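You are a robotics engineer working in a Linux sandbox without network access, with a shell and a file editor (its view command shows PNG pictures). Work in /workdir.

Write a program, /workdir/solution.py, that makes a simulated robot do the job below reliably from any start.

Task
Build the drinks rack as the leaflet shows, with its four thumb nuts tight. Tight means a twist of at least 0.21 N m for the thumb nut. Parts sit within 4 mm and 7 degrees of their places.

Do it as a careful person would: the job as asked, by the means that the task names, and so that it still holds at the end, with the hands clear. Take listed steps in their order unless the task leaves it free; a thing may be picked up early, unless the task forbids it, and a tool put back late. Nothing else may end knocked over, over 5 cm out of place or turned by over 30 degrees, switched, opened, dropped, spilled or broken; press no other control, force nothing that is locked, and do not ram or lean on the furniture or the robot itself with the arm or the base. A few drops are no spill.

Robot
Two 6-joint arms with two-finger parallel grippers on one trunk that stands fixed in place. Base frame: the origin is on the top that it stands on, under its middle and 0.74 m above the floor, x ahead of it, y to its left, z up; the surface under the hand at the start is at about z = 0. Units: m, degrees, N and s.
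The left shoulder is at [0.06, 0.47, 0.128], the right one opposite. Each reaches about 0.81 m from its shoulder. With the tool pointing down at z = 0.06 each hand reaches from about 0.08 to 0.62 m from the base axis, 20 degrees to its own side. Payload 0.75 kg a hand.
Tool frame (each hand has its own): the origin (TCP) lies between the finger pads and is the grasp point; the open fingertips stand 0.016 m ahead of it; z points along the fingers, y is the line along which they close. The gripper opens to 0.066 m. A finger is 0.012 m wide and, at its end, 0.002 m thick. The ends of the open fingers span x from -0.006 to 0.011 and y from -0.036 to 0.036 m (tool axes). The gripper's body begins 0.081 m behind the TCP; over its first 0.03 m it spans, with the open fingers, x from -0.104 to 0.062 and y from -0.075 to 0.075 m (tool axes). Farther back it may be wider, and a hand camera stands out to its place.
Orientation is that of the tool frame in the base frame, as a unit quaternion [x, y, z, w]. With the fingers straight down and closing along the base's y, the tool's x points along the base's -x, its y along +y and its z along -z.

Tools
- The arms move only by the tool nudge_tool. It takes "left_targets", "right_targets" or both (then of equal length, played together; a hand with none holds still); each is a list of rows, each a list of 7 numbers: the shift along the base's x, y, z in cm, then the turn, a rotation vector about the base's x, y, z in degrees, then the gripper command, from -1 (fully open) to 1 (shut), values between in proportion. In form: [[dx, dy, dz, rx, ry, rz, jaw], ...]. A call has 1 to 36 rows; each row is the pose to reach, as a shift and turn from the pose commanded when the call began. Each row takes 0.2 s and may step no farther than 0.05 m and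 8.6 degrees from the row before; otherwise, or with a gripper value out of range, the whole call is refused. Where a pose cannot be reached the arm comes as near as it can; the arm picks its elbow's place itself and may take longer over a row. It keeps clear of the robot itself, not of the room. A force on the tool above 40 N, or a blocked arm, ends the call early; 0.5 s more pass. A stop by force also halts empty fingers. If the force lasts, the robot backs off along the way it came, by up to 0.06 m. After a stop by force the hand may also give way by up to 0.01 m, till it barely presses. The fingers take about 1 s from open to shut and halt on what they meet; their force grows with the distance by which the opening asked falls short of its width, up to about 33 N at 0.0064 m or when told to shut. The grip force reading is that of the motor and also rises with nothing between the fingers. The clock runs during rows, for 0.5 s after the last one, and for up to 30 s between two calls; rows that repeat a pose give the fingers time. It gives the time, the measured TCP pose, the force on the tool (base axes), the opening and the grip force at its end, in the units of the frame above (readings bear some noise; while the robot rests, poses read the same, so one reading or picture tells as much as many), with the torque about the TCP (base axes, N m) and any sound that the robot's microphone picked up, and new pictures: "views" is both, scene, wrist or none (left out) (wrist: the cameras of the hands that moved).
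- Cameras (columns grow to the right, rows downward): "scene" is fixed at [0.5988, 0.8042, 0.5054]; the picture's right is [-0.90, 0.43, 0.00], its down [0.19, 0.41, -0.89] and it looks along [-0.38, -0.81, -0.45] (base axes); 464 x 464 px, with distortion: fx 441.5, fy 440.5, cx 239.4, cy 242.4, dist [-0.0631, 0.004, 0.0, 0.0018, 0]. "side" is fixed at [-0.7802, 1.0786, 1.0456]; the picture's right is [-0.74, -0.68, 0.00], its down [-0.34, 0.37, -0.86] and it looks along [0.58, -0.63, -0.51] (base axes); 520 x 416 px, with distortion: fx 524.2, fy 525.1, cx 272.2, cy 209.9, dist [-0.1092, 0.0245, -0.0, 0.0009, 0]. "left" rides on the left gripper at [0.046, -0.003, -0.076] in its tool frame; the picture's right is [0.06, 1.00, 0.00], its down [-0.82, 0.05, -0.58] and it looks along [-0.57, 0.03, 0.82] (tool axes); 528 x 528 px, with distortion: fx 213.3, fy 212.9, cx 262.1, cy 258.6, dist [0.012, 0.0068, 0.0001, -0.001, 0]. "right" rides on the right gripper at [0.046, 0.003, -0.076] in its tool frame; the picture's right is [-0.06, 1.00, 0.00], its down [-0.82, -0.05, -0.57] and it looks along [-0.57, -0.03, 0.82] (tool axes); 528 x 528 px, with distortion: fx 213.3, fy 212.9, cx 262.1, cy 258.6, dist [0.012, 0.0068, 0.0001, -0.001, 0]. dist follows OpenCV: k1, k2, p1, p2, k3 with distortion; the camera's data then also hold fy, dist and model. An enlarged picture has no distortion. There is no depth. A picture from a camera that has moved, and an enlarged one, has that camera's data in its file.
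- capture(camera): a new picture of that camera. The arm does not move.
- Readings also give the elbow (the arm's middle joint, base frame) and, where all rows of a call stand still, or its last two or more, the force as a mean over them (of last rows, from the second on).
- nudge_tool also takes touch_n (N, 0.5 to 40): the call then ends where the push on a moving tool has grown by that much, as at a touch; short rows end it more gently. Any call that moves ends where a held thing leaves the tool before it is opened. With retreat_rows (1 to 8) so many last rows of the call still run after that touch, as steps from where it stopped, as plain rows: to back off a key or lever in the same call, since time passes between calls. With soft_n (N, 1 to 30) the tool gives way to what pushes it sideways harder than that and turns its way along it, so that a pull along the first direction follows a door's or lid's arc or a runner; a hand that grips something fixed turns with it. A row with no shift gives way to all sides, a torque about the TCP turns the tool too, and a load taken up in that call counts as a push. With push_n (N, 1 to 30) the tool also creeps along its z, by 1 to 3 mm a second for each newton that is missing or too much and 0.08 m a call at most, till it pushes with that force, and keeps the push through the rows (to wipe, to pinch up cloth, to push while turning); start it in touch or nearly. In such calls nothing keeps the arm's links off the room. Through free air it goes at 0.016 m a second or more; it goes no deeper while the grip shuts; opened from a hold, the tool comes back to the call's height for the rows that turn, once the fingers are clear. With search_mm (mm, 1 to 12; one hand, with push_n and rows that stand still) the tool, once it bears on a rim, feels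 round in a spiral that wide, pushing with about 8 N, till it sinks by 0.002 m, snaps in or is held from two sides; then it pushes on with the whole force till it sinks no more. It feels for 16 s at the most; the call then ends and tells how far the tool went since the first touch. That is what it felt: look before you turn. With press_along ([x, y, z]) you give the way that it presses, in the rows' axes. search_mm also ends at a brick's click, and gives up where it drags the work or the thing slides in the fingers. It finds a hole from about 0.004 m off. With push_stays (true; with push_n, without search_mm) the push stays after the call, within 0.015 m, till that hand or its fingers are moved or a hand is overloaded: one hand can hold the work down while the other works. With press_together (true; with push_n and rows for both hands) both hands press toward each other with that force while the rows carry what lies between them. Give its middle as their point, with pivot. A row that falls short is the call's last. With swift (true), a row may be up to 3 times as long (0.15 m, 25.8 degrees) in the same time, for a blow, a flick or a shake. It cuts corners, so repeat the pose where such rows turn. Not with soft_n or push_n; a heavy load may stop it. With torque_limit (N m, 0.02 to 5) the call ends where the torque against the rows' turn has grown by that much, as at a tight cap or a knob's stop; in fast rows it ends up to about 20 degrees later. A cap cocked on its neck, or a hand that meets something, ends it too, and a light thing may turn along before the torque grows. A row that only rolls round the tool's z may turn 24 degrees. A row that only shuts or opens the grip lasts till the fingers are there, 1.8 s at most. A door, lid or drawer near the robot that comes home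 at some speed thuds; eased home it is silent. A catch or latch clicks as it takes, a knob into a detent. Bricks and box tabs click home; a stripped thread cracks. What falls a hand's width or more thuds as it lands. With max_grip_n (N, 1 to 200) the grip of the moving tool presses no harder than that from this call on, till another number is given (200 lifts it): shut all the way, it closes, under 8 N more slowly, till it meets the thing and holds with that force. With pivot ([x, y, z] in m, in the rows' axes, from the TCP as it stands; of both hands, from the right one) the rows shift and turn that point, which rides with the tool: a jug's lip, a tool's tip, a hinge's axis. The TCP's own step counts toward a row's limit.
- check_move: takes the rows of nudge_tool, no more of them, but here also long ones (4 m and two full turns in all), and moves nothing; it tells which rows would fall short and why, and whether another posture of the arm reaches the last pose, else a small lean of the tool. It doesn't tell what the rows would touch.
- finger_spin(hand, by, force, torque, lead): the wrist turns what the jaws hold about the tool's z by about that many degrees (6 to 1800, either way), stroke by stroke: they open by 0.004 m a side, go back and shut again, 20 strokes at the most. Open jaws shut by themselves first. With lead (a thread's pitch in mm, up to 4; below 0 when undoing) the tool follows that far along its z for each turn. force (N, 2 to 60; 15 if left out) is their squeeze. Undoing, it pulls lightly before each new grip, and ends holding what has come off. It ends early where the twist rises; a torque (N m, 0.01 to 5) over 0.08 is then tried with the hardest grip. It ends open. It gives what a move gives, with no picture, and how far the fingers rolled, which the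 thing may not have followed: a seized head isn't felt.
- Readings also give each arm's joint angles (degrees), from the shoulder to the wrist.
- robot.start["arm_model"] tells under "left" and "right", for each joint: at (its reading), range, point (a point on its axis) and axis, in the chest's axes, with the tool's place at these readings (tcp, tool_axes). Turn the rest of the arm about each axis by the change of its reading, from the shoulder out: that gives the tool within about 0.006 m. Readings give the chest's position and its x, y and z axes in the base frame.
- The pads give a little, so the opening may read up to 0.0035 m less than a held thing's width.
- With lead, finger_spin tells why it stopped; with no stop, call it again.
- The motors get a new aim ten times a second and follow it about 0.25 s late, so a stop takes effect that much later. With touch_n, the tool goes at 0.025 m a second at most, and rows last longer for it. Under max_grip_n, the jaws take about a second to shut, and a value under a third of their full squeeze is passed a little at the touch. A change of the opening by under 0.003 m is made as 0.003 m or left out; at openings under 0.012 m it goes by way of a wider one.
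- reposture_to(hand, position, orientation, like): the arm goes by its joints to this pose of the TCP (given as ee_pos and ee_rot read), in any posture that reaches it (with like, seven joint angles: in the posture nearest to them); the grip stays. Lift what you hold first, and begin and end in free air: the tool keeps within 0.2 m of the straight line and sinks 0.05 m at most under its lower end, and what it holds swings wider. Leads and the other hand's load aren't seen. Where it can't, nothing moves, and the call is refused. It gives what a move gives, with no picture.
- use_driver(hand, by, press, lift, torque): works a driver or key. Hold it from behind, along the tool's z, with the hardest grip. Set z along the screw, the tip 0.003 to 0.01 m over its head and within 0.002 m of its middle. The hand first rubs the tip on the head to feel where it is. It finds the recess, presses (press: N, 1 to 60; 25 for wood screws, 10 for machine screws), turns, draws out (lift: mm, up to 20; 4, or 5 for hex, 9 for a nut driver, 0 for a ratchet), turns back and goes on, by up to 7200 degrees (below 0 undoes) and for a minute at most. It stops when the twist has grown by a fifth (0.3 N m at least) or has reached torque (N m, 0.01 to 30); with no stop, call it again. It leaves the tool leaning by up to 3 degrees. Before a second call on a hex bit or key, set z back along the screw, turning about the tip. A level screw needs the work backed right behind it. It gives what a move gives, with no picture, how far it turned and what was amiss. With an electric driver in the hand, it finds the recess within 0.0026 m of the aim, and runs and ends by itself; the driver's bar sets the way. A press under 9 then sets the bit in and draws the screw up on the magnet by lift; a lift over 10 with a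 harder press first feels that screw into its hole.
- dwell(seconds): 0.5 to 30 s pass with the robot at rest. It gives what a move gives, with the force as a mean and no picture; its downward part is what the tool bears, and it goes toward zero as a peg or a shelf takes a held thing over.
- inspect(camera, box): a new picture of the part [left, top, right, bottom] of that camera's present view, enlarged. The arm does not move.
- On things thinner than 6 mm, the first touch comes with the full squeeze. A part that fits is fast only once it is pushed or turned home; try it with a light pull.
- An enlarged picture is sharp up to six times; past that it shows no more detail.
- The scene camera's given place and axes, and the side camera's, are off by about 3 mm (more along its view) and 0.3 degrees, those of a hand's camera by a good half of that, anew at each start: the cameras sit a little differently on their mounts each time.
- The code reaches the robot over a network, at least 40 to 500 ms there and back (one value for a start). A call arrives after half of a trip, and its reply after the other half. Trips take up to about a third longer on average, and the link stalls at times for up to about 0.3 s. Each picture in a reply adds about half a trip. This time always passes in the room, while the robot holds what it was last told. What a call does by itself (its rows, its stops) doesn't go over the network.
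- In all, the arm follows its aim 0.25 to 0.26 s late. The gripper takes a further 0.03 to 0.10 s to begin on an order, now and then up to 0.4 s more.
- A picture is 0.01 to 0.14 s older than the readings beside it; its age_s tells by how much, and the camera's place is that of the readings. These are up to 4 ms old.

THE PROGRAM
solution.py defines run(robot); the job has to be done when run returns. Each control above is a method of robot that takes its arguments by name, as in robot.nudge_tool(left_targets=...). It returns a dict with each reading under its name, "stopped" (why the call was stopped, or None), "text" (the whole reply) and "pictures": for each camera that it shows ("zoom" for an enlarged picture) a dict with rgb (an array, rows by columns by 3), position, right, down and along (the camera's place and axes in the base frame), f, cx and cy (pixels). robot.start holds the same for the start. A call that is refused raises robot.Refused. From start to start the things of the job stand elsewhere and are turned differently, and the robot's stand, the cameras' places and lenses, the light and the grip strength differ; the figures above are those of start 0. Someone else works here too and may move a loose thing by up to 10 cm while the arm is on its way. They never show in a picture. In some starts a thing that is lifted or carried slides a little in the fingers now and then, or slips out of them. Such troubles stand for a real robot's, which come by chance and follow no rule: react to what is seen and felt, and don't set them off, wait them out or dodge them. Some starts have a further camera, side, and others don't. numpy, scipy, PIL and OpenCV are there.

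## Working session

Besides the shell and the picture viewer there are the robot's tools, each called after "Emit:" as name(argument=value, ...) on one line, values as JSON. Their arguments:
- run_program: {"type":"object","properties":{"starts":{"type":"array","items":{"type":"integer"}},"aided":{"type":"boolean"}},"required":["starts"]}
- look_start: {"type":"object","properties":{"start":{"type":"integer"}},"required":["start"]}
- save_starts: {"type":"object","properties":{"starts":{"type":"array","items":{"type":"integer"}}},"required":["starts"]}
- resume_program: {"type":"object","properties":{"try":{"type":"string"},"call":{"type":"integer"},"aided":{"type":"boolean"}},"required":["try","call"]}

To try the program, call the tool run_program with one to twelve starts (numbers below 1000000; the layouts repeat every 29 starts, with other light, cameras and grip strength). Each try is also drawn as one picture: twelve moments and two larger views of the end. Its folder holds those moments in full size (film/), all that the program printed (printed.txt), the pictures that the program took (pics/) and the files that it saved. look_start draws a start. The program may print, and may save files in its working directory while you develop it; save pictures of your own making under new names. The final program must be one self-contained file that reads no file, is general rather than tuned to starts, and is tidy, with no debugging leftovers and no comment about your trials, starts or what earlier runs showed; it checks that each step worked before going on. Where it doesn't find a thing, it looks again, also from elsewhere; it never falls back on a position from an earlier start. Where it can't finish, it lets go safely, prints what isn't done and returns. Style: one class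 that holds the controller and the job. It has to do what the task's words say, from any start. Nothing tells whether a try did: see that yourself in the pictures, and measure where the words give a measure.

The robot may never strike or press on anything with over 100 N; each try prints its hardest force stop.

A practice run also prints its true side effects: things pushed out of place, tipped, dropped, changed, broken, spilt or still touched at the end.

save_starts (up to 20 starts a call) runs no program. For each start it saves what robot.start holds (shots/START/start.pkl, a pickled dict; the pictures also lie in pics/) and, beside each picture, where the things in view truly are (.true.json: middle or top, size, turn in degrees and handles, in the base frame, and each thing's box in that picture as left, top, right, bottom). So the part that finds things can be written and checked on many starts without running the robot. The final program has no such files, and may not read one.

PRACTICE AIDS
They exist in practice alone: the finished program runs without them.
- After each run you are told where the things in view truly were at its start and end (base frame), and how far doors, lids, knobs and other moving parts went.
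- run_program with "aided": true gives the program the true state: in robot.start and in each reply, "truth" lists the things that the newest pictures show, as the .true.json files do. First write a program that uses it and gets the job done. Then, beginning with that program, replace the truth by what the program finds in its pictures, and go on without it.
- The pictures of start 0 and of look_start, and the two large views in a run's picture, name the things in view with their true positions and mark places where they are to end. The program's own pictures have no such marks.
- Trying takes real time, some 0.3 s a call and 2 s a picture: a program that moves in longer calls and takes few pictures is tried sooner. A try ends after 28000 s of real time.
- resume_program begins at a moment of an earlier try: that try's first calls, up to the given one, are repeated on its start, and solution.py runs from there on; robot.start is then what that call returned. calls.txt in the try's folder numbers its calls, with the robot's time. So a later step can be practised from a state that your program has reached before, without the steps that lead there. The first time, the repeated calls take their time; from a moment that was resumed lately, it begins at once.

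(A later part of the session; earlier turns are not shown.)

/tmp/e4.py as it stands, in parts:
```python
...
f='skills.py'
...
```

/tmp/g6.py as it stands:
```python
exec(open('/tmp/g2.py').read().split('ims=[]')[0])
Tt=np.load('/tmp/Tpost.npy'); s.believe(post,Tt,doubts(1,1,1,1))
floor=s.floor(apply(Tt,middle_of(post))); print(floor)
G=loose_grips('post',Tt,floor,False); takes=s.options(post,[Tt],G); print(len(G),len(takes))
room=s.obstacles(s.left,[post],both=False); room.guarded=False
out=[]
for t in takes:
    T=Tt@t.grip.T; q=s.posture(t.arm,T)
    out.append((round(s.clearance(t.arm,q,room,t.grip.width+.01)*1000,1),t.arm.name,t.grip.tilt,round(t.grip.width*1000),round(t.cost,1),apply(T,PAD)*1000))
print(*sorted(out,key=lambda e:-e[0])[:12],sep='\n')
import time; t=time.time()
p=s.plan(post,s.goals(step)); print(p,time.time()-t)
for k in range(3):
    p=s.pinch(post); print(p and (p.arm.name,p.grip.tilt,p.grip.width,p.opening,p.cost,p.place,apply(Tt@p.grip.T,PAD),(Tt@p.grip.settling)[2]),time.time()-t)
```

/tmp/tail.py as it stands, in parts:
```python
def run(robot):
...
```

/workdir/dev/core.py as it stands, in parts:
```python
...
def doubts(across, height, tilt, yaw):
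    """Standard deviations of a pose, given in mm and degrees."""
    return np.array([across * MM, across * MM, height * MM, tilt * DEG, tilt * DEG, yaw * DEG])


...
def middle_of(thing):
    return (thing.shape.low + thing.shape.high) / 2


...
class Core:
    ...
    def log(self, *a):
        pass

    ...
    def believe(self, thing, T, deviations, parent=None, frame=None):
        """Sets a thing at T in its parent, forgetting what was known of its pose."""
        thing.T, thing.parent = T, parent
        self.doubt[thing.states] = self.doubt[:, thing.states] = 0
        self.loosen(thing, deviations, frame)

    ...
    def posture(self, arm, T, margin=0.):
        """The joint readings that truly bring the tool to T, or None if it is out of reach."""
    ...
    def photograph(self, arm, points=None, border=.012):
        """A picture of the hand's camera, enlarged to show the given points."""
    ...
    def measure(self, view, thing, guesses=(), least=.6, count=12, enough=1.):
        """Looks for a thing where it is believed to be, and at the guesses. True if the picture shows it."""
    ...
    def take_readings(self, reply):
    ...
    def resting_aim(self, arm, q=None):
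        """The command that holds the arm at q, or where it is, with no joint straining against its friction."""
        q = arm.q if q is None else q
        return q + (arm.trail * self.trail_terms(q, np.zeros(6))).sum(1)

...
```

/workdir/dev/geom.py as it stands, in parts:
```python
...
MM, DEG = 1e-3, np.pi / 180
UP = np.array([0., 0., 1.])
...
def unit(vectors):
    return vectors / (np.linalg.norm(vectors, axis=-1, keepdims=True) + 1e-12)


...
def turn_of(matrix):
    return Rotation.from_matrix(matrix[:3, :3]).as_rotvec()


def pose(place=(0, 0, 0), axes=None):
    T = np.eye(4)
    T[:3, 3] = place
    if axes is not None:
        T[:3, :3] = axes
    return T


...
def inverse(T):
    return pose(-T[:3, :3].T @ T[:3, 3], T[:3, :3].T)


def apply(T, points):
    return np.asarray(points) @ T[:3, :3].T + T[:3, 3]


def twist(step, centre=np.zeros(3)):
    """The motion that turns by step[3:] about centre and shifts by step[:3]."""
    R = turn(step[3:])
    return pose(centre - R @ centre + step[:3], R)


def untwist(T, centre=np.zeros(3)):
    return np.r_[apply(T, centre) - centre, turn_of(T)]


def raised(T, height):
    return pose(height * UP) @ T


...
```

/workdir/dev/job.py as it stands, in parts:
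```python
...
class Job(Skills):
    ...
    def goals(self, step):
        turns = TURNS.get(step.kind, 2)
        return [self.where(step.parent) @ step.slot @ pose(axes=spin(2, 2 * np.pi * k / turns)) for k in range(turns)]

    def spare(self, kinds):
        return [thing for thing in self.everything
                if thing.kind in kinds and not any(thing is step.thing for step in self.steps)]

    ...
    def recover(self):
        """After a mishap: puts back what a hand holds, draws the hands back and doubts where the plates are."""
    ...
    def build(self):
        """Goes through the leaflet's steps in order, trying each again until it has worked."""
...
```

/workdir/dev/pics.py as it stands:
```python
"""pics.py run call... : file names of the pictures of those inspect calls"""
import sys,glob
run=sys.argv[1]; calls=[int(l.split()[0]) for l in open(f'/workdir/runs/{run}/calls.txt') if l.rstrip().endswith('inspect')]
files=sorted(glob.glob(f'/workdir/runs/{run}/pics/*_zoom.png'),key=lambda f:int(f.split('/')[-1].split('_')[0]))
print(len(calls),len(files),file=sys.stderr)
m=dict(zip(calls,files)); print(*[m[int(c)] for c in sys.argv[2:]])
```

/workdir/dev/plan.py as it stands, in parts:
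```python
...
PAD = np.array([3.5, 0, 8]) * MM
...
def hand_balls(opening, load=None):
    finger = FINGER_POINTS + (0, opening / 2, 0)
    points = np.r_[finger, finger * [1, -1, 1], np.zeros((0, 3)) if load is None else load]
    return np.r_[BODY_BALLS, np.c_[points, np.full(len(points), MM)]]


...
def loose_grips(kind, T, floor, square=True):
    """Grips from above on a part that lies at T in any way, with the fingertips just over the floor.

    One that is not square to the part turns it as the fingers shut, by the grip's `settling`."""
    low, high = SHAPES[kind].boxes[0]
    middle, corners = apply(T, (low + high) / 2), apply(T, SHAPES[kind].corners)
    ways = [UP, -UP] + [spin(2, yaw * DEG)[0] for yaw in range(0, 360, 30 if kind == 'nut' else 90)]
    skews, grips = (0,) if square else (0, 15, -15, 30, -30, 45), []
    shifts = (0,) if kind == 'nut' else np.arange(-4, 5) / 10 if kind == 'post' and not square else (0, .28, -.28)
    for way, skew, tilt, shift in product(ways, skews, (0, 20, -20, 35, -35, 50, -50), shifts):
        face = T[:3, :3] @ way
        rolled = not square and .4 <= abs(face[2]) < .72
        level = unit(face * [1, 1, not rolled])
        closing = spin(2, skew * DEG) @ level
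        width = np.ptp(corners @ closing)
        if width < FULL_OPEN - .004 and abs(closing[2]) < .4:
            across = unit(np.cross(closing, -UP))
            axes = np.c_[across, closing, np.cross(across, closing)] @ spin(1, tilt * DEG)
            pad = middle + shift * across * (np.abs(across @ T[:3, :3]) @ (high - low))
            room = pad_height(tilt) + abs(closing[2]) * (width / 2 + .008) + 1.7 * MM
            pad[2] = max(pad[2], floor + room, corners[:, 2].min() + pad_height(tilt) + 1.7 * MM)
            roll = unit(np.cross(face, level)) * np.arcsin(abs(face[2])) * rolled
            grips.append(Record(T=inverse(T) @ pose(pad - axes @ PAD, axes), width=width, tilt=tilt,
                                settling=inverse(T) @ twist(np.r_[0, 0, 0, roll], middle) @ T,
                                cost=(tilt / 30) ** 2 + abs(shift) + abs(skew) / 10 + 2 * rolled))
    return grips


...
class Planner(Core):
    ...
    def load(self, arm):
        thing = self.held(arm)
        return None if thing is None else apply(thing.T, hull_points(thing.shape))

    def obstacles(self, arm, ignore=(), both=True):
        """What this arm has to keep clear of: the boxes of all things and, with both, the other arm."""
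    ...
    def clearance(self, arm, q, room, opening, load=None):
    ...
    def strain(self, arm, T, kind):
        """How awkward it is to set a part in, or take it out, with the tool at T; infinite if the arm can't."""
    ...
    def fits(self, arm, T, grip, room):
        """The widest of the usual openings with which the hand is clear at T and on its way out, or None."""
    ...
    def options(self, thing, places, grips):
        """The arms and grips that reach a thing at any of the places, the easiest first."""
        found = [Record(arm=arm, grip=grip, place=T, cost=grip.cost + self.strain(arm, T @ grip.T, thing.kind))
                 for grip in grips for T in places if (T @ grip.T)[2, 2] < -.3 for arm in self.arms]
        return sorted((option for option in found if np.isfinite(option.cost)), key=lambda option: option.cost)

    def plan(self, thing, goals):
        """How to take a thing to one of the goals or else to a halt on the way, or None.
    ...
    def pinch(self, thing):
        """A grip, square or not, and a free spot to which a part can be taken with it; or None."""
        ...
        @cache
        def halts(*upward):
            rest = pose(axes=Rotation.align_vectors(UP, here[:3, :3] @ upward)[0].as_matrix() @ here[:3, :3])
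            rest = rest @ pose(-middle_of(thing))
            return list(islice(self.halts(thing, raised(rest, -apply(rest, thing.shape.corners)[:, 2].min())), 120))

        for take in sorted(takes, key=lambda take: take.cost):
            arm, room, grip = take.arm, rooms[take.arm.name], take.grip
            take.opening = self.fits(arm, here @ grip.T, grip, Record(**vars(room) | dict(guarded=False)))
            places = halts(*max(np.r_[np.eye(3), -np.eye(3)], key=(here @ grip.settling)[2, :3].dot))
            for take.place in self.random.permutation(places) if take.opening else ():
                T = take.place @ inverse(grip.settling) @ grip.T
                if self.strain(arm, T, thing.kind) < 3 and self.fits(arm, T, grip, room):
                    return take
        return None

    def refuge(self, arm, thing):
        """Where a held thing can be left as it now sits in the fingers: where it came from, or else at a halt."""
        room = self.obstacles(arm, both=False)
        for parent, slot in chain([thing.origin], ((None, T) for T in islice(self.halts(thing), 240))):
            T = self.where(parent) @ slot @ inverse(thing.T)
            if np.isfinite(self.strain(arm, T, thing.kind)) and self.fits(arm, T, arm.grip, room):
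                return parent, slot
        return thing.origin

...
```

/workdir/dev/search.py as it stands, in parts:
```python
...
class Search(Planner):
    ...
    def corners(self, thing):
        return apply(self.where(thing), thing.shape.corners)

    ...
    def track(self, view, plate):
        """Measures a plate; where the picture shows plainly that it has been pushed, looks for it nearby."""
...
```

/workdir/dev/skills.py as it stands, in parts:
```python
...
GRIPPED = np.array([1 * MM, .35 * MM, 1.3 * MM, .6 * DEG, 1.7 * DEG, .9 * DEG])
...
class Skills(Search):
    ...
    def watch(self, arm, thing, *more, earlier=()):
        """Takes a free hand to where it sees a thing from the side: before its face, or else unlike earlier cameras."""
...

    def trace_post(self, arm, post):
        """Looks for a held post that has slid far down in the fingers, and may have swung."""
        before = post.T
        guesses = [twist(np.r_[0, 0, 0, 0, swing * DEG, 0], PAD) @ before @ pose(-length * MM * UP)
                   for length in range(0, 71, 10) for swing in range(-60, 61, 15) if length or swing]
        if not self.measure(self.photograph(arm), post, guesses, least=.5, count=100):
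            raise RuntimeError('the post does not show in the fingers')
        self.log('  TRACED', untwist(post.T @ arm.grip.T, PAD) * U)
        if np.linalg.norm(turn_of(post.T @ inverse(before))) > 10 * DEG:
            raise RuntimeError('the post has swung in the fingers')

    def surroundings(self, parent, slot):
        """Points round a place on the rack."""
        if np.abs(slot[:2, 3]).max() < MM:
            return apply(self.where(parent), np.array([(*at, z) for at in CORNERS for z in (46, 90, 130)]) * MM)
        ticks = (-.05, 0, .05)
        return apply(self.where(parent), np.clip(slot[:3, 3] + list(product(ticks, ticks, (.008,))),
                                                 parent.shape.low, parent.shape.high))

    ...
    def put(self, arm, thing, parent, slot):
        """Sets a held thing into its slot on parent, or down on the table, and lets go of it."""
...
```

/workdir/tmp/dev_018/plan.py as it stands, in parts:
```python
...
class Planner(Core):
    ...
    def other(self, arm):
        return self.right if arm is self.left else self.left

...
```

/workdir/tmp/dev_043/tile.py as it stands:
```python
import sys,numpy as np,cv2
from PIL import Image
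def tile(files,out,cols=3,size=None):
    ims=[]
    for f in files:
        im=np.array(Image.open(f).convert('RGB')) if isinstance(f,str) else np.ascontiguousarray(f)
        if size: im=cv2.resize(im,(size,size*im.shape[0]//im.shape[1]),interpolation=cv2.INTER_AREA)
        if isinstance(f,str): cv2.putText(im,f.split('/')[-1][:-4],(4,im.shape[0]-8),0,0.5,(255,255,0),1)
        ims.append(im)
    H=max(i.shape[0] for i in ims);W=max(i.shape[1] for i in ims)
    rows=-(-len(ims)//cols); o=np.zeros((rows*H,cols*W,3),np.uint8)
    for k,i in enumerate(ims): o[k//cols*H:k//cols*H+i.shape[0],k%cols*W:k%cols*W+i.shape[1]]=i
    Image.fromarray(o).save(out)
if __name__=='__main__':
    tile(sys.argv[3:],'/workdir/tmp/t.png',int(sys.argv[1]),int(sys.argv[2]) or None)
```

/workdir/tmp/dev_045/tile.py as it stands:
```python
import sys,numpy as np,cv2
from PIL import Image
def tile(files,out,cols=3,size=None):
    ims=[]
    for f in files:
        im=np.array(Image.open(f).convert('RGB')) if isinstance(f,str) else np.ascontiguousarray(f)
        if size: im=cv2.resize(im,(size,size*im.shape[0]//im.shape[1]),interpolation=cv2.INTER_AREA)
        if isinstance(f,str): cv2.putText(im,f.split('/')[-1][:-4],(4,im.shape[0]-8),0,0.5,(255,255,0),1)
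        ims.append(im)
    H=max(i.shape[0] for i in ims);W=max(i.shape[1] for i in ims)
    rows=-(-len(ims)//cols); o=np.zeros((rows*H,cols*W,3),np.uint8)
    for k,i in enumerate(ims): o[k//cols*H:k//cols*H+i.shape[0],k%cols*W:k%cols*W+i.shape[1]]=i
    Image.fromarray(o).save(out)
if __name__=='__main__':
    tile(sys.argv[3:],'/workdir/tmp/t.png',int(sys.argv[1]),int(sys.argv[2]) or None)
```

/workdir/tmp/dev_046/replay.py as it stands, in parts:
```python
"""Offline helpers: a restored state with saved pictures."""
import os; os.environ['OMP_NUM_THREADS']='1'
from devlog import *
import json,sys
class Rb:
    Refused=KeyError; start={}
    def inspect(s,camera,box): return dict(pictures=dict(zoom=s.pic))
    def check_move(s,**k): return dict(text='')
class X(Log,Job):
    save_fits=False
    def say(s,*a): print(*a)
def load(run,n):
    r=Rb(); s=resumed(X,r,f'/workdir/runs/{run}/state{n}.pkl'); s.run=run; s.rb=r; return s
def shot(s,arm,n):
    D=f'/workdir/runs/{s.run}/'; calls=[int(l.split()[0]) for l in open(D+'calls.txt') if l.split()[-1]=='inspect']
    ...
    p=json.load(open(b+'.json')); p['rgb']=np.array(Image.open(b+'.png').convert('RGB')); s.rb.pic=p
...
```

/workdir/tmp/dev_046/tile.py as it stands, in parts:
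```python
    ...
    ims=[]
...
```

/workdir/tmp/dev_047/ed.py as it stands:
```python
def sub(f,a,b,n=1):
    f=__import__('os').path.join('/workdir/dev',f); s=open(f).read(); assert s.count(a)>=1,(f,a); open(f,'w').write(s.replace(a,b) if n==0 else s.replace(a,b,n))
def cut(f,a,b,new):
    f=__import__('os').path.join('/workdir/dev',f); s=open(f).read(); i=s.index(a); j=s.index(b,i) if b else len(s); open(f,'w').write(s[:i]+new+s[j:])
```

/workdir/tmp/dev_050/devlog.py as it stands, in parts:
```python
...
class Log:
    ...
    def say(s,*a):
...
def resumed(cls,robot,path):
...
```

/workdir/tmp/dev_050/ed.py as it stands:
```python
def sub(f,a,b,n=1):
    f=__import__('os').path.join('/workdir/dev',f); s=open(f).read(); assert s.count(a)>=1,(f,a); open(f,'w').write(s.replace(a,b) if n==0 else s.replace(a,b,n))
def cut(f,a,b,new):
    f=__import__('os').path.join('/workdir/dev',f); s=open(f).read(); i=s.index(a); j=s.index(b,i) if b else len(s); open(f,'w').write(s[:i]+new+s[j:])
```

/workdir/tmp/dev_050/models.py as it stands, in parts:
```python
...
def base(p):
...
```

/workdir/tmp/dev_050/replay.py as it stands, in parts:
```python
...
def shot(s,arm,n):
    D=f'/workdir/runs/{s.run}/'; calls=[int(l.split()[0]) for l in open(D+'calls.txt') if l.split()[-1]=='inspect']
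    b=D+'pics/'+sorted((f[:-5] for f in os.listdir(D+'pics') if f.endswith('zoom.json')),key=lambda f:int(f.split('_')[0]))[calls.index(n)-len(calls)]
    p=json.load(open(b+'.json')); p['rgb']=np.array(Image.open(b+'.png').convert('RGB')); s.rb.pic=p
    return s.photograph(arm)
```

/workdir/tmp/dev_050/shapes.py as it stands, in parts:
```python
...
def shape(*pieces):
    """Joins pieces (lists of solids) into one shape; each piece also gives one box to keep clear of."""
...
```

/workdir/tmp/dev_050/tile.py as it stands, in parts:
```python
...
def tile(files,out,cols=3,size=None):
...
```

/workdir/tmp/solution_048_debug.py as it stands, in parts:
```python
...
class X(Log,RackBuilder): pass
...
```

Emit:
resume_program(try="050_start226", call=300, aided=true)

```text
start 226: the program ran to its end; ended at 2154 s after 461 calls; force stops 0; side effects: none; picture: runs/054_start226/film.png
truly, at the start (base frame, m): upper deck middle [0.442, 0.311, 0.015], turned 0.0 degrees; rack post middle [0.495, -0.253, 0.091], turned -90.0 degrees; bay divider middle [0.295, -0.262, 0.033], turned -90.0 degrees; rack post middle [0.495, -0.311, 0.091], turned -90.0 degrees; bay divider middle [0.295, -0.314, 0.033], turned -90.0 degrees; rack post middle [0.495, -0.369, 0.091], turned -90.0 degrees; bay divider middle [0.295, -0.366, 0.033], turned -90.0 degrees; rack post middle [0.495, -0.427, 0.091], turned -90.0 degrees; bay divider middle [0.295, -0.418, 0.033], turned -90.0 degrees; red bay tag middle [0.197, -0.063, 0.015], turned 71.0 degrees; orange bay tag middle [0.128, 0.035, 0.015], turned 39.0 degrees; yellow bay tag middle [0.234, 0.386, 0.015], turned 0.0 degrees; green bay tag middle [0.246, 0.02, 0.015], turned 44.0 degrees; blue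 bay tag middle [0.147, -0.121, 0.015], turned 78.0 degrees; purple bay tag middle [0.482, -0.035, 0.015], turned 141.0 degrees; drinks sign middle [0.405, -0.34, 0.038], turned -90.0 degrees
truly, at the end (base frame, m): upper deck middle [0.442, 0.311, 0.015], turned 0.0 degrees; rack post middle [0.304, 0.13, 0.101], turned -91.0 degrees; bay divider middle [0.295, -0.262, 0.033], turned -90.0 degrees; rack post middle [0.416, 0.13, 0.101], turned 90.0 degrees; bay divider middle [0.295, -0.314, 0.033], turned -90.0 degrees; rack post middle [0.304, -0.16, 0.101], turned 0.0 degrees; bay divider middle [0.362, -0.058, 0.043], turned -90.0 degrees; rack post middle [0.416, -0.16, 0.101], turned 0.0 degrees; bay divider middle [0.363, 0.026, 0.043], turned -90.0 degrees; red bay tag middle [0.197, -0.063, 0.015], turned 71.0 degrees; orange bay tag middle [0.126, 0.041, 0.015], turned 16.0 degrees; yellow bay tag middle [0.234, 0.386, 0.015], turned 0.0 degrees; green bay tag middle [0.291, 0.071, 0.032], turned 90.0 degrees; blue bay tag middle [0.404, -0.027, 0.024], turned 104.0 degrees; purple bay tag middle [0.298, -0.101, 0.033], turned 90.0 degrees; drinks sign middle [0.405, -0.34, 0.038], turned -90.0 degrees
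Trying again: the post has swung in the fingers.
The post cannot be put back: the post does not sit in its place.
Trying again: the post does not show in the fingers.
The post cannot be put back: the post has swung in the fingers.
Trying again: the green tag does not sit in its place.
Trying again: the green tag is out of reach.
Trying again: the green tag is out of reach.
Trying again: the green tag is not where it seemed to be.
Trying again: the green tag is out of reach.
Trying again: the green tag is out of reach.
Trying again: the green tag is out of reach.
Trying again: the green tag is out of reach.
Trying again: the green tag is not where it seemed to be.
Trying again: the green tag is out of reach.
Trying again: the green tag is out of reach.
Trying again: the green tag is out of reach.
Trying again: the green tag is out of reach.
Trying again: the green tag is out of reach.
Not done: green tag on the base, check on the base.
```

```bash
cd /workdir && cp tmp/final_050.py solution.py; grep -v "score\|lined up\|TRUTH" runs/054_start226/out.txt | cut -c1-170 | head -120
```

```text
 493.6 #11   tumbled post 1 0.034 [ 392.19 -104.31   64.61] [-0.34  0.75  0.57]
 493.6 #11   marks 0.91 18 [310.08  84.82  45.79] [0.37 0.92 0.1 ]
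 503.0 #13   tumbled post 2 0.012 [281.93 -59.47  91.44] [-0.37 -0.92  0.11]
 503.0 #13   marks 0.97 18 [327.59  83.36  32.24] [ 0.4   0.91 -0.05]
 503.0 #14 FOUND post [329.49  93.64  32.51] [ 0.41  0.91 -0.  ]
 512.9 #16   merits [93.  26.5 39.  37.  24.5 18.5]
 512.9 #16 EXAMINED post [328.77  94.23  32.51] [ 0.41  0.91 -0.  ]
 512.9 #16 PINCH post left 0 0.028 4.0 [ 0.16 -0.19  0.01]
 532.9 #24   pinched 0.0193 [ 1.22 -0.49  0.09  0.11 -0.16  0.  ]
 541.2 #27   in hand [  0.14  -0.3   -2.49 -33.99  -1.43   0.79]
 545.1 #28   entered [ 0.46  0.55 17.06  0.3  -0.33  0.35] [0.0, -4.6, 0.4]
 547.2 #29   seated [ 1.04  1.32  0.54  0.04 -0.08  0.37] [-0.6, -0.9, 9.8]
 547.2 #30   in hand [  0.15  -0.32  -2.45 -33.78  -1.64   0.6 ]
 547.2 #30   short [ 1.67  0.82  0.58 -0.17 -0.09  0.45]
 552.6 #34   placed [ 0.17 -0.28 -0.01  0.37  0.07  0.63]
 552.6 #34 PLAN post right left tilt 0 0.02 14.5 False [ 158.85 -187.12   10.17] [299.55 135.56  18.05]
 574.8 #44   gripped 0.0192 31.8 [ 0.37  0.34 -0.7   0.08 -0.11  0.1 ]
 577.8 #47   in hand [-0.71  0.09 -0.38 -0.11 -0.19  0.12]
 581.1 #49   in hand [-0.82  0.09 -0.19 -0.25 -0.51  0.1 ]
 585.4 #51   in hand [-1.23  0.03 -0.96  0.01 -0.29  0.15]
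 585.4 #51   merits [ 32.   16.5   2.   -9.  -19.5  -4.5]
 601.9 #60   gripped 0.0192 31.4 [ 0.61 -1.49  1.85 -0.44 -0.12 -0.08]
 620.1 #68   in hand [-2.   -0.02 -0.39  0.08 -2.48 -0.19]
 626.4 #72   entered [-0.23  1.08 20.31  0.15 -0.04  0.2 ] [0.0, 0.1, 1.0]
 628.7 #73   seated [-0.1   0.72 -0.18  0.22  0.07 -0.08] [1.2, -0.6, 9.3]
 628.7 #75   in hand [-1.91 -0.05 -0.65  0.18 -2.34 -0.2 ]
 628.7 #75   short [ 0.2  -0.09 -0.1   0.26  0.08 -0.24]
 634.4 #79   placed [-0.34 -0.31 -0.44  0.14 -0.12  0.11]
 634.4 #79 PLAN post right right tilt 0 0.02 0.0 False [ 496.64 -419.18    8.03] [ 414.83 -153.14   17.96]
 651.1 #88   gripped 0.0192 32.3 [-0.46 -0.82 -0.48 -0.13  0.18 -0.22]
 654.2 #91   in hand [-0.55 -0.12 25.37  0.24  0.43  0.08]
 660.4 #94   in hand [-0.54 -0.13 25.37  0.24  0.43  0.08]
 660.4 #95   TRACED [ 0.65 -0.04 30.44  0.1   5.15 -0.02]
 677.6 #99   entered [-0.12  1.01 24.84 -0.    0.13  0.05] [1.9, 1.2, 10.1]
 679.9 #100   seated [ 7.37  5.25 24.48  1.87 -2.27 -0.2 ] [-2.2, -0.4, 24.2]
 679.9 #102   in hand [ 0.65 -0.05 30.43  0.1   5.15 -0.02]
 679.9 #103   TRACED [ -6.82  -0.01  30.96   0.14 -29.07  -0.1 ]
 679.9 #103 TROUBLE the post has swung in the fingers
 696.9 #105   in hand [ -6.82  -0.01  30.96   0.14 -29.07  -0.1 ]
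 700.8 #106   entered [ 0.32  3.45 25.41  0.45  0.11  0.21] [2.5, 5.8, 1.0]
 702.6 #107   entered [12.67 -3.56 15.7  -0.71 -2.13  0.25] [0.9, 1.8, -1.5]
 704.8 #108   seated [ 9.57 -2.08 -0.99 -0.23 -1.64  0.28] [0.2, 1.3, 0.4]
 704.8 #109   in hand [ -6.82  -0.01  30.96   0.14 -29.07  -0.1 ]
 704.8 #109   short [ 9.73 -1.96 -0.87 -0.19 -1.58  0.18]
 727.0 #118 TROUBLE in recovery the post does not sit in its place
 737.3 #121   tumbled post 1 0.226 [187.4  -16.09  13.99] [ 0.92 -0.4  -0.02]
 750.4 #124   tumbled post 2 0.216 [188.1  -16.31  11.08] [ 0.91 -0.4  -0.  ]
 750.4 #125 FOUND post [187.78 -17.33   9.82] [ 0.91 -0.42 -0.  ]
 755.4 #127   merits [95.5 50.5 45.  32.  29.5 44. ]
 755.4 #127 EXAMINED post [187.89 -17.39   9.94] [ 0.91 -0.42 -0.  ]
 755.4 #127 PLAN post left right tilt 0 0.02 14.6 False [112.54  17.41  10.18] [ 415.   -153.06   17.94]
 771.0 #136   gripped 0.0192 31.9 [ 0.12  2.48 -1.42  0.56  0.15 -0.01]
 774.1 #139   in hand [ 0.04 -0.24 -1.94 -0.37 -0.29  0.19]
 779.7 #141   in hand [ 0.14 -0.26 -2.1  -0.52 -0.07  0.22]
 786.0 #143   in hand [ 6.93 -0.25  6.68 -0.77 -5.2   0.29]
 786.0 #143   merits [25.   4.5  9.  -2.   5.5 -8.5]
 800.1 #151   gripped 0.0196 31.7 [ 0.91  2.31  3.05  0.41 -0.29  0.15]
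 817.2 #158   in hand [ 1.33  0.    1.07 -0.    0.21 -0.  ]
 817.2 #159 TROUBLE the post does not show in the fingers
 832.0 #162   in hand [ 1.33  0.    1.07 -0.    0.21 -0.  ]
 832.0 #163   TRACED [ 0.29  0.16 -4.25  1.34  6.67 -0.2 ]
 849.8 #167   entered [-0.7   0.24 23.5  -0.09 -0.05 -0.06] [-0.6, 1.6, 8.0]
 852.2 #168   seated [11.33  3.15 22.89  1.78 -2.55 -0.33] [-0.5, -1.9, 27.8]
 852.2 #170   in hand [ 0.29  0.16 -4.26  1.34  6.67 -0.2 ]
 852.2 #171   TRACED [-23.93  -0.96  33.81   1.46 -34.7    0.06]
 852.2 #171 TROUBLE in recovery the post has swung in the fingers
 874.8 #177   tumbled post 1 0.11 [ 419.04 -212.84   74.01] [-0.82 -0.42 -0.39]
 879.8 #179   tumbled post 2 0.156 [ 508.76 -157.09   16.37] [ 0.93  0.36 -0.06]
 888.6 #182   tumbled post 3 0.114 [ 510.38 -165.69   49.88] [0.87 0.14 0.47]
 903.2 #186   tumbled post 4 0.129 [ 510.52 -167.57   49.42] [0.87 0.13 0.48]
 903.2 #187 FOUND post [ 510.79 -168.85   49.06] [0.86 0.11 0.5 ]
 917.1 #190   merits [151.5  99.5 100.   71.   83.   85. ]
 917.1 #190 EXAMINED post [ 510.66 -167.96   49.54] [0.86 0.12 0.5 ]
 917.1 #190 PLAN post right left tilt 0 0.02 17.8 False [ 439.57 -177.83    7.85] [ 414.43 -153.23   17.91]
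 930.5 #199   gripped 0.0191 32.0 [ 0.41 -0.88 -0.02  0.   -0.01  0.08]
 933.6 #202   in hand [ 0.3  -0.11 -0.2   0.14  0.26 -0.24]
 938.1 #204   in hand [-1.35 -0.11  1.11 -0.03  2.91 -0.46]
 943.6 #206   in hand [ 0.17 -0.17 -0.82 -0.19  1.12 -0.53]
 943.6 #206   merits [65.5 11.  25.5  9.   3.  -8. ]
 956.9 #214   gripped 0.0193 32.3 [ 0.59  0.03 -0.46  0.26 -0.24  0.03]
 971.9 #221   in hand [ 0.71 -0.07 -0.81  0.26 -0.03 -1.11]
 977.0 #225   entered [ 0.25 -1.08 21.06 -0.28 -0.09 -0.07] [1.4, -3.1, 0.8]
 979.4 #226   seated [-0.14  0.28  0.03  0.56 -0.99 -0.34] [-2.0, 1.4, 7.5]
 979.4 #228   in hand [ 0.57 -0.06 -0.72  0.11  0.74 -0.79]
 979.4 #228   short [ 0.15  0.35  0.52  1.33 -1.31 -0.4 ]
 985.0 #232   placed [-0.1   0.07 -0.04 -0.11 -0.04 -0.14]
 985.0 #232 PLAN post right right tilt 10 0.02 0.2 False [ 495.87 -361.43    8.05] [ 302.75 -154.23   18.01]
1002.5 #241   gripped 0.0192 32.4 [ 0.24 -1.12  0.9   0.23  0.14 -0.23]
1005.8 #244   in hand [ 1.17 -0.05  0.7  -0.33 -0.04 -0.3 ]
1013.1 #247   in hand [ 0.68 -0.04  1.98 -0.46  0.24 -0.56]
1019.3 #251   entered [-0.33  0.34 21.43  0.04 -0.11  0.27] [0.3, 0.4, 0.8]
1021.6 #252   seated [-0.71  0.49 -0.99  0.13 -0.02  0.31] [-0.8, 1.0, 5.5]
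1021.6 #254   in hand [ 0.25 -0.06  3.05 -0.49  0.73 -0.62]
1021.6 #254   short [-0.41 -0.45 -1.82 -0.43  0.05  0.26]
1028.3 #258   placed [-0.01  0.27 -0.43 -0.02  0.15 -0.44]
1053.3 #264 TROUBLE the green tag does not sit in its place
1094.3 #273   tumbled green 1 0.076 [281.24  76.17  39.11] [ 0.32  0.18 -0.93]
1099.2 #275   tumbled green 2 0.082 [286.91  78.13  25.9 ] [-0.75 -0.18  0.63]
1099.2 #276 FOUND green [286.15  78.28  29.43] [-0.79 -0.06  0.61]
1113.3 #279   letter 3.652151639344261
1113.3 #279   merits [1.  0.5]
1113.3 #279 EXAMINED green [286.75  76.93  32.34] [-0.82 -0.03  0.57]
1113.3 #279 TROUBLE the green tag is out of reach
1180.8 #288   tumbled green 1 0.072 [282.71  74.07  53.78] [-0.4  -0.88 -0.24]
1187.0 #290   tumbled green 2 0.085 [287.04  76.75  26.68] [-0.79 -0.06  0.61]
1187.0 #291 FOUND green [283.5   79.    32.94] [-0.82 -0.06  0.56]
1200.8 #294   letter 3.5434294871794876
1200.8 #294   merits [1.  0.5]
1200.8 #294 EXAMINED green [286.68  77.05  32.31] [-0.85 -0.04  0.53]
1200.8 #294 TROUBLE the green tag is out of reach
1269.1 #303   tumbled green 1 0.07 [281.69  73.65  50.53] [-0.42  0.88  0.23]
1273.8 #305   tumbled green 2 0.088 [287.2   76.73  27.71] [-0.82 -0.14  0.56]
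1273.8 #306 FOUND green [289.28  80.55  28.75] [ 0.83  0.21 -0.52]
1288.0 #309 TROUBLE the green tag is not where it seemed to be
1327.2 #318   tumbled green 1 0.078 [283.67  76.04  51.79] [-0.34 -0.9  -0.26]
1332.6 #320   tumbled green 2 0.095 [286.71  77.75  28.94] [-0.71 -0.17  0.69]
1332.6 #321 FOUND green [285.83  78.22  30.02] [-0.79 -0.13  0.6 ]
1347.9 #324   letter 3.5823586744639364
1347.9 #324   merits [1.  0.5]
1347.9 #324 EXAMINED green [286.19  77.26  30.7 ] [-0.81 -0.06  0.58]
```

```bash
cd /workdir && R=runs/054_start226; for c in 91 94 95 102 103 158 159 162 163; do echo "== $c"; grep " #$c " $R/out.txt | grep "post score" | awk '{printf "%s ",$7"/"$9} NR==1{p=$3} END{print p}' | cut -c1-700; grep " #$c " $R/out.txt | grep TRUTH; done; python3 dev/tile.py 4 400 $(python3 dev/pics.py 054_start226 391 394 395 402 443 451 458 459 2>/dev/null || true)
```

```text
== 91
0.50/275 0.49/276 0.56/280 0.65/268 0.66/265 pic118
 654.2 #91   TRUTH post est-true [1.62 8.   2.18] yaw 1.0 tilt 0.5 0
== 94
0.52/389 0.58/397 0.59/395 0.51/395 0.43/329 pic120
 660.4 #94   TRUTH post est-true [-2.23  6.82  2.56] yaw 0.7 tilt 0.1 0
== 95
0.60/163 0.23/172 0.37/62 0.44/57 0.38/157 0.56/158 0.31/180 0.27/198 0.28/132 0.25/167 0.25/144 0.37/54 0.35/154 0.62/159 0.60/159 0.33/184 0.24/192 0.29/151 0.17/154 0.25/153 0.54/59 0.57/53 0.55/161 0.44/162 0.27/184 0.24/192 0.39/141 0.18/147 0.28/146 0.47/58 0.43/51 0.50/156 0.45/151 0.20/182 0.15/164 0.25/141 0.15/137 0.24/128 0.29/55 0.37/49 0.56/144 0.39/152 0.22/180 0.14/155 0.29/119 0.18/133 0.23/123 0.27/51 0.47/43 0.61/124 0.43/143 0.24/162 0.14/148 0.24/105 0.16/125 0.38/47 0.21/39 0.53/47 0.56/117 0.32/151 0.21/149 0.14/127 0.17/82 0.18/112 0.45/121 0.32/44 0.55/47 0.58/106 0.35/133 0.24/140 0.12/104 0.16/77 pic121
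== 102
0.29/406 0.32/396 0.22/356 0.17/342 0.19/329 pic123
 679.9 #102   TRUTH post est-true [-2.15  8.39 -3.48] yaw 0.3 tilt 2.9 4
== 103
0.32/171 0.34/167 0.49/57 0.57/175 0.51/170 0.39/176 0.25/207 0.26/192 0.28/190 0.37/157 0.55/65 0.41/64 0.44/174 0.28/174 0.36/180 0.30/197 0.28/192 0.24/170 0.37/145 0.56/59 0.36/151 0.54/50 0.22/157 0.30/163 0.20/187 0.23/178 0.24/168 0.41/129 0.56/54 0.30/128 0.48/56 0.24/137 0.25/158 0.15/162 0.18/142 0.24/111 0.43/54 0.57/54 0.38/143 0.35/145 0.22/130 0.25/151 0.14/160 0.19/140 0.20/103 0.34/112 0.53/47 0.23/47 0.40/134 0.23/128 0.21/140 0.14/137 0.18/113 0.22/92 0.33/108 0.50/42 0.22/123 0.42/125 0.24/106 0.19/126 0.14/109 0.16/102 0.24/88 0.34/104 0.45/112 0.21/113 0.39/111 0.34/94 0.22/116 0.18/107 0.18/89 0.24/88 pic124
== 158
0.26/311 0.29/318 0.30/288 0.26/277 0.25/274 pic141
 817.2 #158   TRUTH post est-true [-2.06  7.57 -9.19] yaw 0.9 tilt 0.3 2
== 159
0.33/191 0.15/227 0.19/222 0.46/69 0.34/188 0.40/200 0.39/204 0.21/220 0.21/168 0.17/204 0.22/173 0.44/62 0.45/71 0.34/189 0.41/187 0.32/207 0.22/225 0.25/154 0.19/179 0.28/163 0.43/69 0.37/68 0.31/169 0.37/175 0.26/188 0.22/232 0.26/148 0.19/178 0.29/72 0.39/67 0.38/65 0.41/175 0.36/168 0.18/191 0.12/208 0.20/131 0.16/176 0.18/157 0.52/58 0.46/68 0.41/171 0.26/169 0.19/188 0.14/175 0.21/126 0.18/158 0.16/138 0.51/57 0.50/54 0.45/142 0.33/168 0.18/175 0.16/161 0.20/133 0.18/141 0.37/49 0.40/52 0.39/57 0.47/94 0.24/165 0.21/177 0.16/151 0.24/135 0.18/130 0.34/53 0.49/120 0.51/55 0.50/78 0.25/151 0.22/180 0.19/134 0.25/111 pic142
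== 162
0.44/339 0.28/310 0.24/286 0.26/267 0.27/264 pic144
 832.0 #162   TRUTH post est-true [-2.38  7.58 -9.28] yaw 0.6 tilt 0.3 2
== 163
0.52/201 0.18/228 0.48/195 0.43/67 0.36/187 0.53/204 0.52/202 0.24/225 0.21/219 0.22/208 0.37/57 0.38/81 0.35/176 0.38/170 0.54/201 0.40/203 0.27/232 0.25/236 0.20/180 0.42/53 0.36/74 0.39/160 0.40/160 0.41/190 0.41/191 0.26/231 0.25/150 0.23/184 0.43/44 0.36/64 0.42/67 0.40/154 0.38/188 0.22/183 0.14/209 0.24/151 0.20/173 0.29/62 0.44/62 0.45/60 0.36/158 0.37/171 0.22/179 0.18/196 0.16/133 0.19/156 0.36/58 0.53/58 0.50/48 0.39/138 0.44/165 0.20/175 0.23/128 0.23/129 0.19/141 0.33/52 0.22/46 0.51/47 0.47/47 0.41/155 0.20/178 0.22/118 0.17/101 0.19/128 0.41/51 0.47/55 0.48/52 0.50/144 0.41/131 0.16/151 0.20/101 0.31/108 pic145Traceback (most recent call last):
  File "/workdir/dev/tile.py", line 15, in <module>
    tile(sys.argv[3:],'/workdir/tmp/t.png',int(sys.argv[1]),int(sys.argv[2]) or None)
    ~~~~^^^^^^^^^^^^^^^^^^^^^^^^^^^^^^^^^^^^^^^^^^^^^^^^^^^^^^^^^^^^^^^^^^^^^^^^^^^^^
  File "/workdir/dev/tile.py", line 10, in tile
    H=max(i.shape[0] for i in ims);W=max(i.shape[1] for i in ims)
ValueError: max() iterable argument is empty
```

```bash
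cd /workdir && R=runs/054_start226; python3 - <<'E'
import sys,subprocess
sys.path.insert(0,'dev')
from replay import *
R='/workdir/runs/054_start226/'
calls=[int(l.split()[0]) for l in open(R+'calls.txt') if l.split()[-1]=='inspect']
files=sorted((f for f in os.listdir(R+'pics') if f.endswith('zoom.png')),key=lambda f:int(f.split('_')[0]))
fs=[R+'pics/'+files[calls.index(300+n)-len(calls)] for n in (91,94,95,158,159,163)]
subprocess.run(['python3','dev/tile.py','4','400',*fs[:3],R+'fit120.jpg',*fs[3:],R+'fit141.jpg'])
E
```

```text
(no output)
```

View /workdir/tmp/t.png

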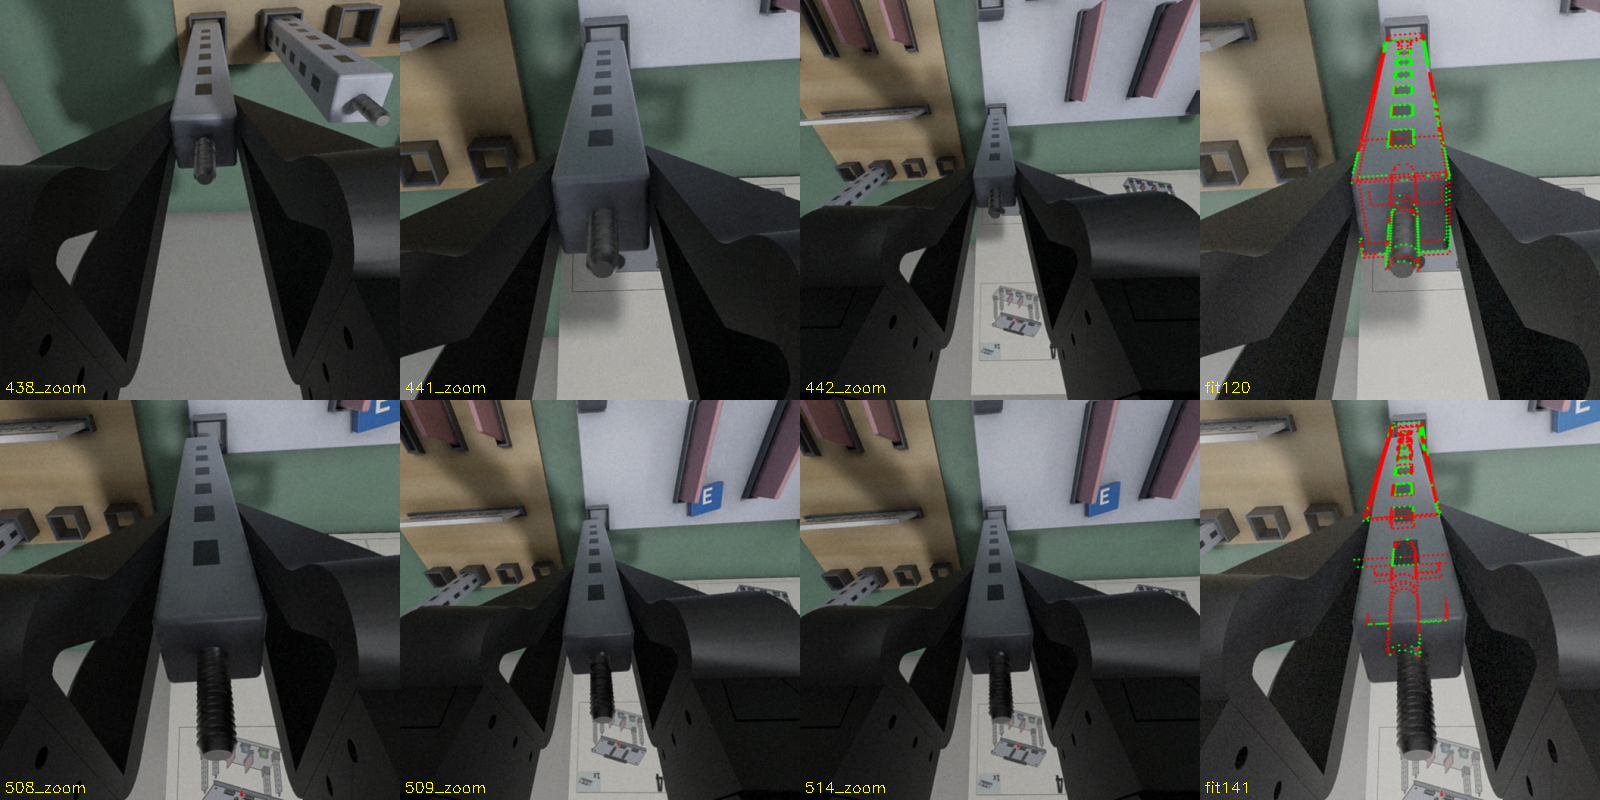

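```bash
cd /workdir && python3 - <<'E'
import sys; sys.path.insert(0,'dev')
from ed import *
cut('skills.py','    def trace_post','    def surroundings','''    def trace_post(self, arm, post):
        """Has the other hand look at a held post that shows badly: it may have slid far in the fingers, or swung."""
        eye, before, astray = self.other(arm), post.T, post.astray
        if self.watch(eye, post):
            self.track(self.photograph(eye), self.base)
            guesses = [twist(np.r_[0, 0, 0, 0, swing * DEG, 0], PAD) @ before @ pose(-length * MM * UP)
                       for swing in sorted(range(-60, 61, 12), key=abs) for length in range(-20, 71, 10)]
            view = self.photograph(eye, self.corners(post), .06)
            astray &= not self.measure(view, post, guesses, least=.65, count=100, enough=.88)
            self.log('  TRACED', astray, untwist(post.T @ arm.grip.T, PAD) * U)
        if astray:
            raise RuntimeError('the post does not show in the fingers')
        if np.linalg.norm(turn_of(post.T @ inverse(before))) > 10 * DEG:
            raise RuntimeError('the post has swung in the fingers')

''')
sub('plan.py','''            pad = middle + shift * across * (np.abs(across @ T[:3, :3]) @ (high - low))
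''','''            pad = middle + shift * max((T[:3, :3] * (high - low)).T, key=lambda span: abs(span @ across))
''')
E
cat > /tmp/g7.py <<'E'
import sys; sys.path.insert(0,'/workdir/dev')
from replay import *
import time
s=load('051_start226',361); s.say=lambda *a:None
step=s.steps[0]; tag=step.thing; step.thing=None
z=unit(np.array([-.82,-.03,.57])); y=unit(np.array([0,1.,0])-z*z[1]); Tt=pose((.2867,.0775,.032),np.c_[np.cross(y,z),y,z])@pose(-middle_of(tag))
s.believe(tag,Tt,doubts(1,1,1,1))
floor=s.floor(apply(Tt,middle_of(tag))); print(floor)
G=loose_grips(tag.kind,Tt,floor,False); takes=s.options(tag,[Tt],G); print(len(G),len(takes))
room=s.obstacles(s.left,[tag],both=False); room.guarded=False
out=[]
for t in takes:
    T=Tt@t.grip.T; q=s.posture(t.arm,T)
    out.append((round(s.clearance(t.arm,q,room,t.grip.width+.01)*1000,1),t.arm.name,t.grip.tilt,round(t.grip.width*1000),round(t.cost,1),apply(T,PAD)*1000,T[:3,1],T[:3,2],s.fits(t.arm,T,t.grip,room)))
print(*sorted(out,key=lambda e:-e[0])[:8],sep='\n')
t=time.time()
p=s.plan(tag,s.goals(step)); print(p and p.cost,time.time()-t)
for k in range(3):
    p=s.pinch(tag); print(p and (p.arm.name,p.grip.tilt,p.grip.width,p.opening,p.cost,p.place[:3,3],apply(Tt@p.grip.T,PAD)),time.time()-t)
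E
python3 /tmp/g7.py
```

```text
0.01801374022408466
504 636
(np.float64(4.7), 'left', 0, 40, np.float64(3.8), array([286.95,  67.54,  31.83]), array([ 0.96,  0.29, -0.  ]), array([ 0.,  0., -1.]), np.float64(0.057748857916553195))
(np.float64(4.7), 'right', 0, 40, np.float64(4.8), array([286.95,  67.54,  31.83]), array([ 0.96,  0.29, -0.  ]), array([ 0.,  0., -1.]), np.float64(0.057748857916553195))
(np.float64(4.1), 'left', 20, 36, np.float64(1.0), array([279.81,  77.25,  36.79]), array([ 0.02, -1.  , -0.02]), array([ 0.34,  0.02, -0.94]), np.float64(0.05359999999993059))
(np.float64(4.1), 'right', 20, 36, np.float64(1.1), array([279.81,  77.25,  36.79]), array([ 0.02, -1.  , -0.02]), array([ 0.34,  0.02, -0.94]), np.float64(0.05359999999993059))
(np.float64(4.1), 'left', -35, 42, np.float64(3.8), array([279.81,  77.25,  36.79]), array([0.23, 0.97, 0.02]), array([ 0.56, -0.12, -0.82]), np.float64(0.060471298102759904))
(np.float64(4.1), 'right', -35, 42, np.float64(4.0), array([279.81,  77.25,  36.79]), array([0.23, 0.97, 0.02]), array([ 0.56, -0.12, -0.82]), np.float64(0.060471298102759904))
(np.float64(4.0), 'left', 35, 42, np.float64(3.7), array([279.81,  77.25,  36.79]), array([-0.23, -0.97, -0.02]), array([ 0.56, -0.12, -0.82]), np.float64(0.06047129810275992))
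(np.float64(4.0), 'right', 35, 42, np.float64(3.9), array([279.81,  77.25,  36.79]), array([-0.23, -0.97, -0.02]), array([ 0.56, -0.12, -0.82]), np.float64(0.06047129810275992))
None 0.5740501880645752
None 30.680453062057495
None 61.58842396736145
None 94.81133794784546
```

```bash
cd /workdir && python3 - <<'E'
import sys; sys.path.insert(0,'dev')
from ed import *
cut('plan.py','''        @cache
        def halts(*upward):''','''    def refuge''','''        @cache
        def halts(*upward):
            rest = pose(axes=Rotation.align_vectors(UP, here[:3, :3] @ upward)[0].as_matrix() @ here[:3, :3])
            rest = rest @ pose(-middle_of(thing))
            return list(islice(self.halts(thing, raised(rest, -apply(rest, thing.shape.corners)[:, 2].min())), 120))

        upright = list(islice(self.halts(thing), 120))
        for take in sorted(takes, key=lambda take: take.cost):
            arm, room, grip = take.arm, rooms[take.arm.name], take.grip
            take.opening = self.fits(arm, here @ grip.T, grip, Record(**vars(room) | dict(guarded=False)))
            if take.opening is None:
                continue
            held, hand = inverse(grip.settling) @ grip.T, hand_balls(take.opening)[:, :3]
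            lying = halts(*max(np.r_[np.eye(3), -np.eye(3)], key=(here @ grip.settling)[2, :3].dot))
            for place in chain(*map(self.random.permutation, (lying, upright))):
                lift = max(1.5 * MM - apply(place @ held, hand)[:, 2].min(), 0)
                take.place, T = raised(place, lift), raised(place @ held, lift)
                if lift < 7 * MM and self.strain(arm, T, thing.kind) < 3 and self.fits(arm, T, grip, room):
                    return take
        return None

''')
E
python3 /tmp/g7.py | tail -4; python3 /tmp/g6.py | grep -o "^('[a-z]*', [-0-9]*.\{50\}\|) [0-9.]*$"
```

```text
None 0.595400333404541
('left', 20, np.float64(0.0355999999999306), np.float64(0.05359999999993059), np.float64(1.4637044286474723), array([0.23, 0.03, 0.  ]), array([0.28, 0.08, 0.04])) 0.9466357231140137
('right', 35, np.float64(0.0355999999999306), np.float64(0.05359999999993059), np.float64(1.893354972382304), array([ 0.14, -0.03,  0.  ]), array([0.29, 0.08, 0.03])) 1.2923297882080078
('right', -20, np.float64(0.035599999999930604), np.float64(0.053599999999930606), np.float64(1.0522004340705355), array([ 0.1 , -0.03,  0.01]), array([0.29, 0.08, 0.03])) 1.6343324184417725
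('left', 0, np.float64(0.029592210778934425), np.float64(0.0
) 1.0686185359954834
('left', 0, np.float64(0.029592210778934425), np.float64(0.0
) 1.3651745319366455
('left', 0, np.float64(0.029592210778934452), np.float64(0.0
) 1.6411585807800293
```

```bash
cd /workdir && cat > /tmp/tail.py <<'E'
class Y(X):
    def survey(s,wanted,thorough=False):
        if not thorough: X.survey(s,wanted)
def run(robot):
    s=resumed(Y,robot,'/workdir/runs/051_start226/state274.pkl'); s.offset=0
    s.take_readings(robot.start)
    for a in s.arms: a.aim=None; a.lost=True; a.opening=a.width; a.rest=s.resting_aim(a)
    step=next(st for st in s.steps if not st.done)
    plans=[(s.plan(t,s.goals(step)),t) for t in s.spare(['post'])]
    plan,post=min(plans,key=lambda e:e[0].cost); arm=s.right; arm.grip=plan.take.grip; arm.opening=0
    post.errand=Record(arm=arm,parent=s.base,slot=inverse(s.base.T)@plan.place); post.origin=(post.parent,post.T)
    s.believe(post,inverse(arm.grip.T),GRIPPED,arm,pose(PAD))
    try:
        try: s.put(arm,post,s.base,post.errand.slot)
        except RuntimeError as e: s.say('TROUBLE',e); print(e); s.recover()
        s.build()
    except Exception: s.say(traceback.format_exc())
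E
python3 dev/build.py debug /tmp/tail.py
```

```text
(no output)
```

Emit:
resume_program(try="050_start226", call=278, aided=true)

```text
start 226: the program ran to its end; ended at 670 s after 126 calls; force stops 0; side effects: none; picture: runs/055_start226/film.png
truly, at the start (base frame, m): upper deck middle [0.442, 0.311, 0.015], turned 0.0 degrees; rack post middle [0.495, -0.253, 0.091], turned -90.0 degrees; bay divider middle [0.295, -0.262, 0.033], turned -90.0 degrees; rack post middle [0.495, -0.311, 0.091], turned -90.0 degrees; bay divider middle [0.295, -0.314, 0.033], turned -90.0 degrees; rack post middle [0.495, -0.369, 0.091], turned -90.0 degrees; bay divider middle [0.295, -0.366, 0.033], turned -90.0 degrees; rack post middle [0.495, -0.427, 0.091], turned -90.0 degrees; bay divider middle [0.295, -0.418, 0.033], turned -90.0 degrees; red bay tag middle [0.197, -0.063, 0.015], turned 71.0 degrees; orange bay tag middle [0.128, 0.035, 0.015], turned 39.0 degrees; yellow bay tag middle [0.234, 0.386, 0.015], turned 0.0 degrees; green bay tag middle [0.246, 0.02, 0.015], turned 44.0 degrees; blue bay tag middle [0.147, -0.121, 0.015], turned 78.0 degrees; purple bay tag middle [0.482, -0.035, 0.015], turned 141.0 degrees; drinks sign middle [0.405, -0.34, 0.038], turned -90.0 degrees
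truly, at the end (base frame, m): upper deck middle [0.442, 0.311, 0.015], turned 0.0 degrees; rack post middle [0.304, 0.13, 0.101], turned 0.0 degrees; bay divider middle [0.295, -0.262, 0.033], turned -90.0 degrees; rack post middle [0.416, 0.13, 0.101], turned 90.0 degrees; bay divider middle [0.295, -0.314, 0.033], turned -90.0 degrees; rack post middle [0.304, -0.16, 0.101], turned -1.0 degrees; bay divider middle [0.362, -0.058, 0.043], turned -90.0 degrees; rack post middle [0.416, -0.16, 0.101], turned -90.0 degrees; bay divider middle [0.362, 0.026, 0.043], turned -90.0 degrees; red bay tag middle [0.197, -0.063, 0.015], turned 71.0 degrees; orange bay tag middle [0.128, 0.035, 0.015], turned 39.0 degrees; yellow bay tag middle [0.234, 0.386, 0.015], turned 0.0 degrees; green bay tag middle [0.297, 0.071, 0.033], turned 90.0 degrees; blue bay tag middle [0.297, -0.015, 0.033], turned 90.0 degrees; purple bay tag middle [0.297, -0.101, 0.033], turned 90.0 degrees; drinks sign middle [0.405, -0.34, 0.038], turned -90.0 degrees
the post has swung in the fingers
The rack is built.
```

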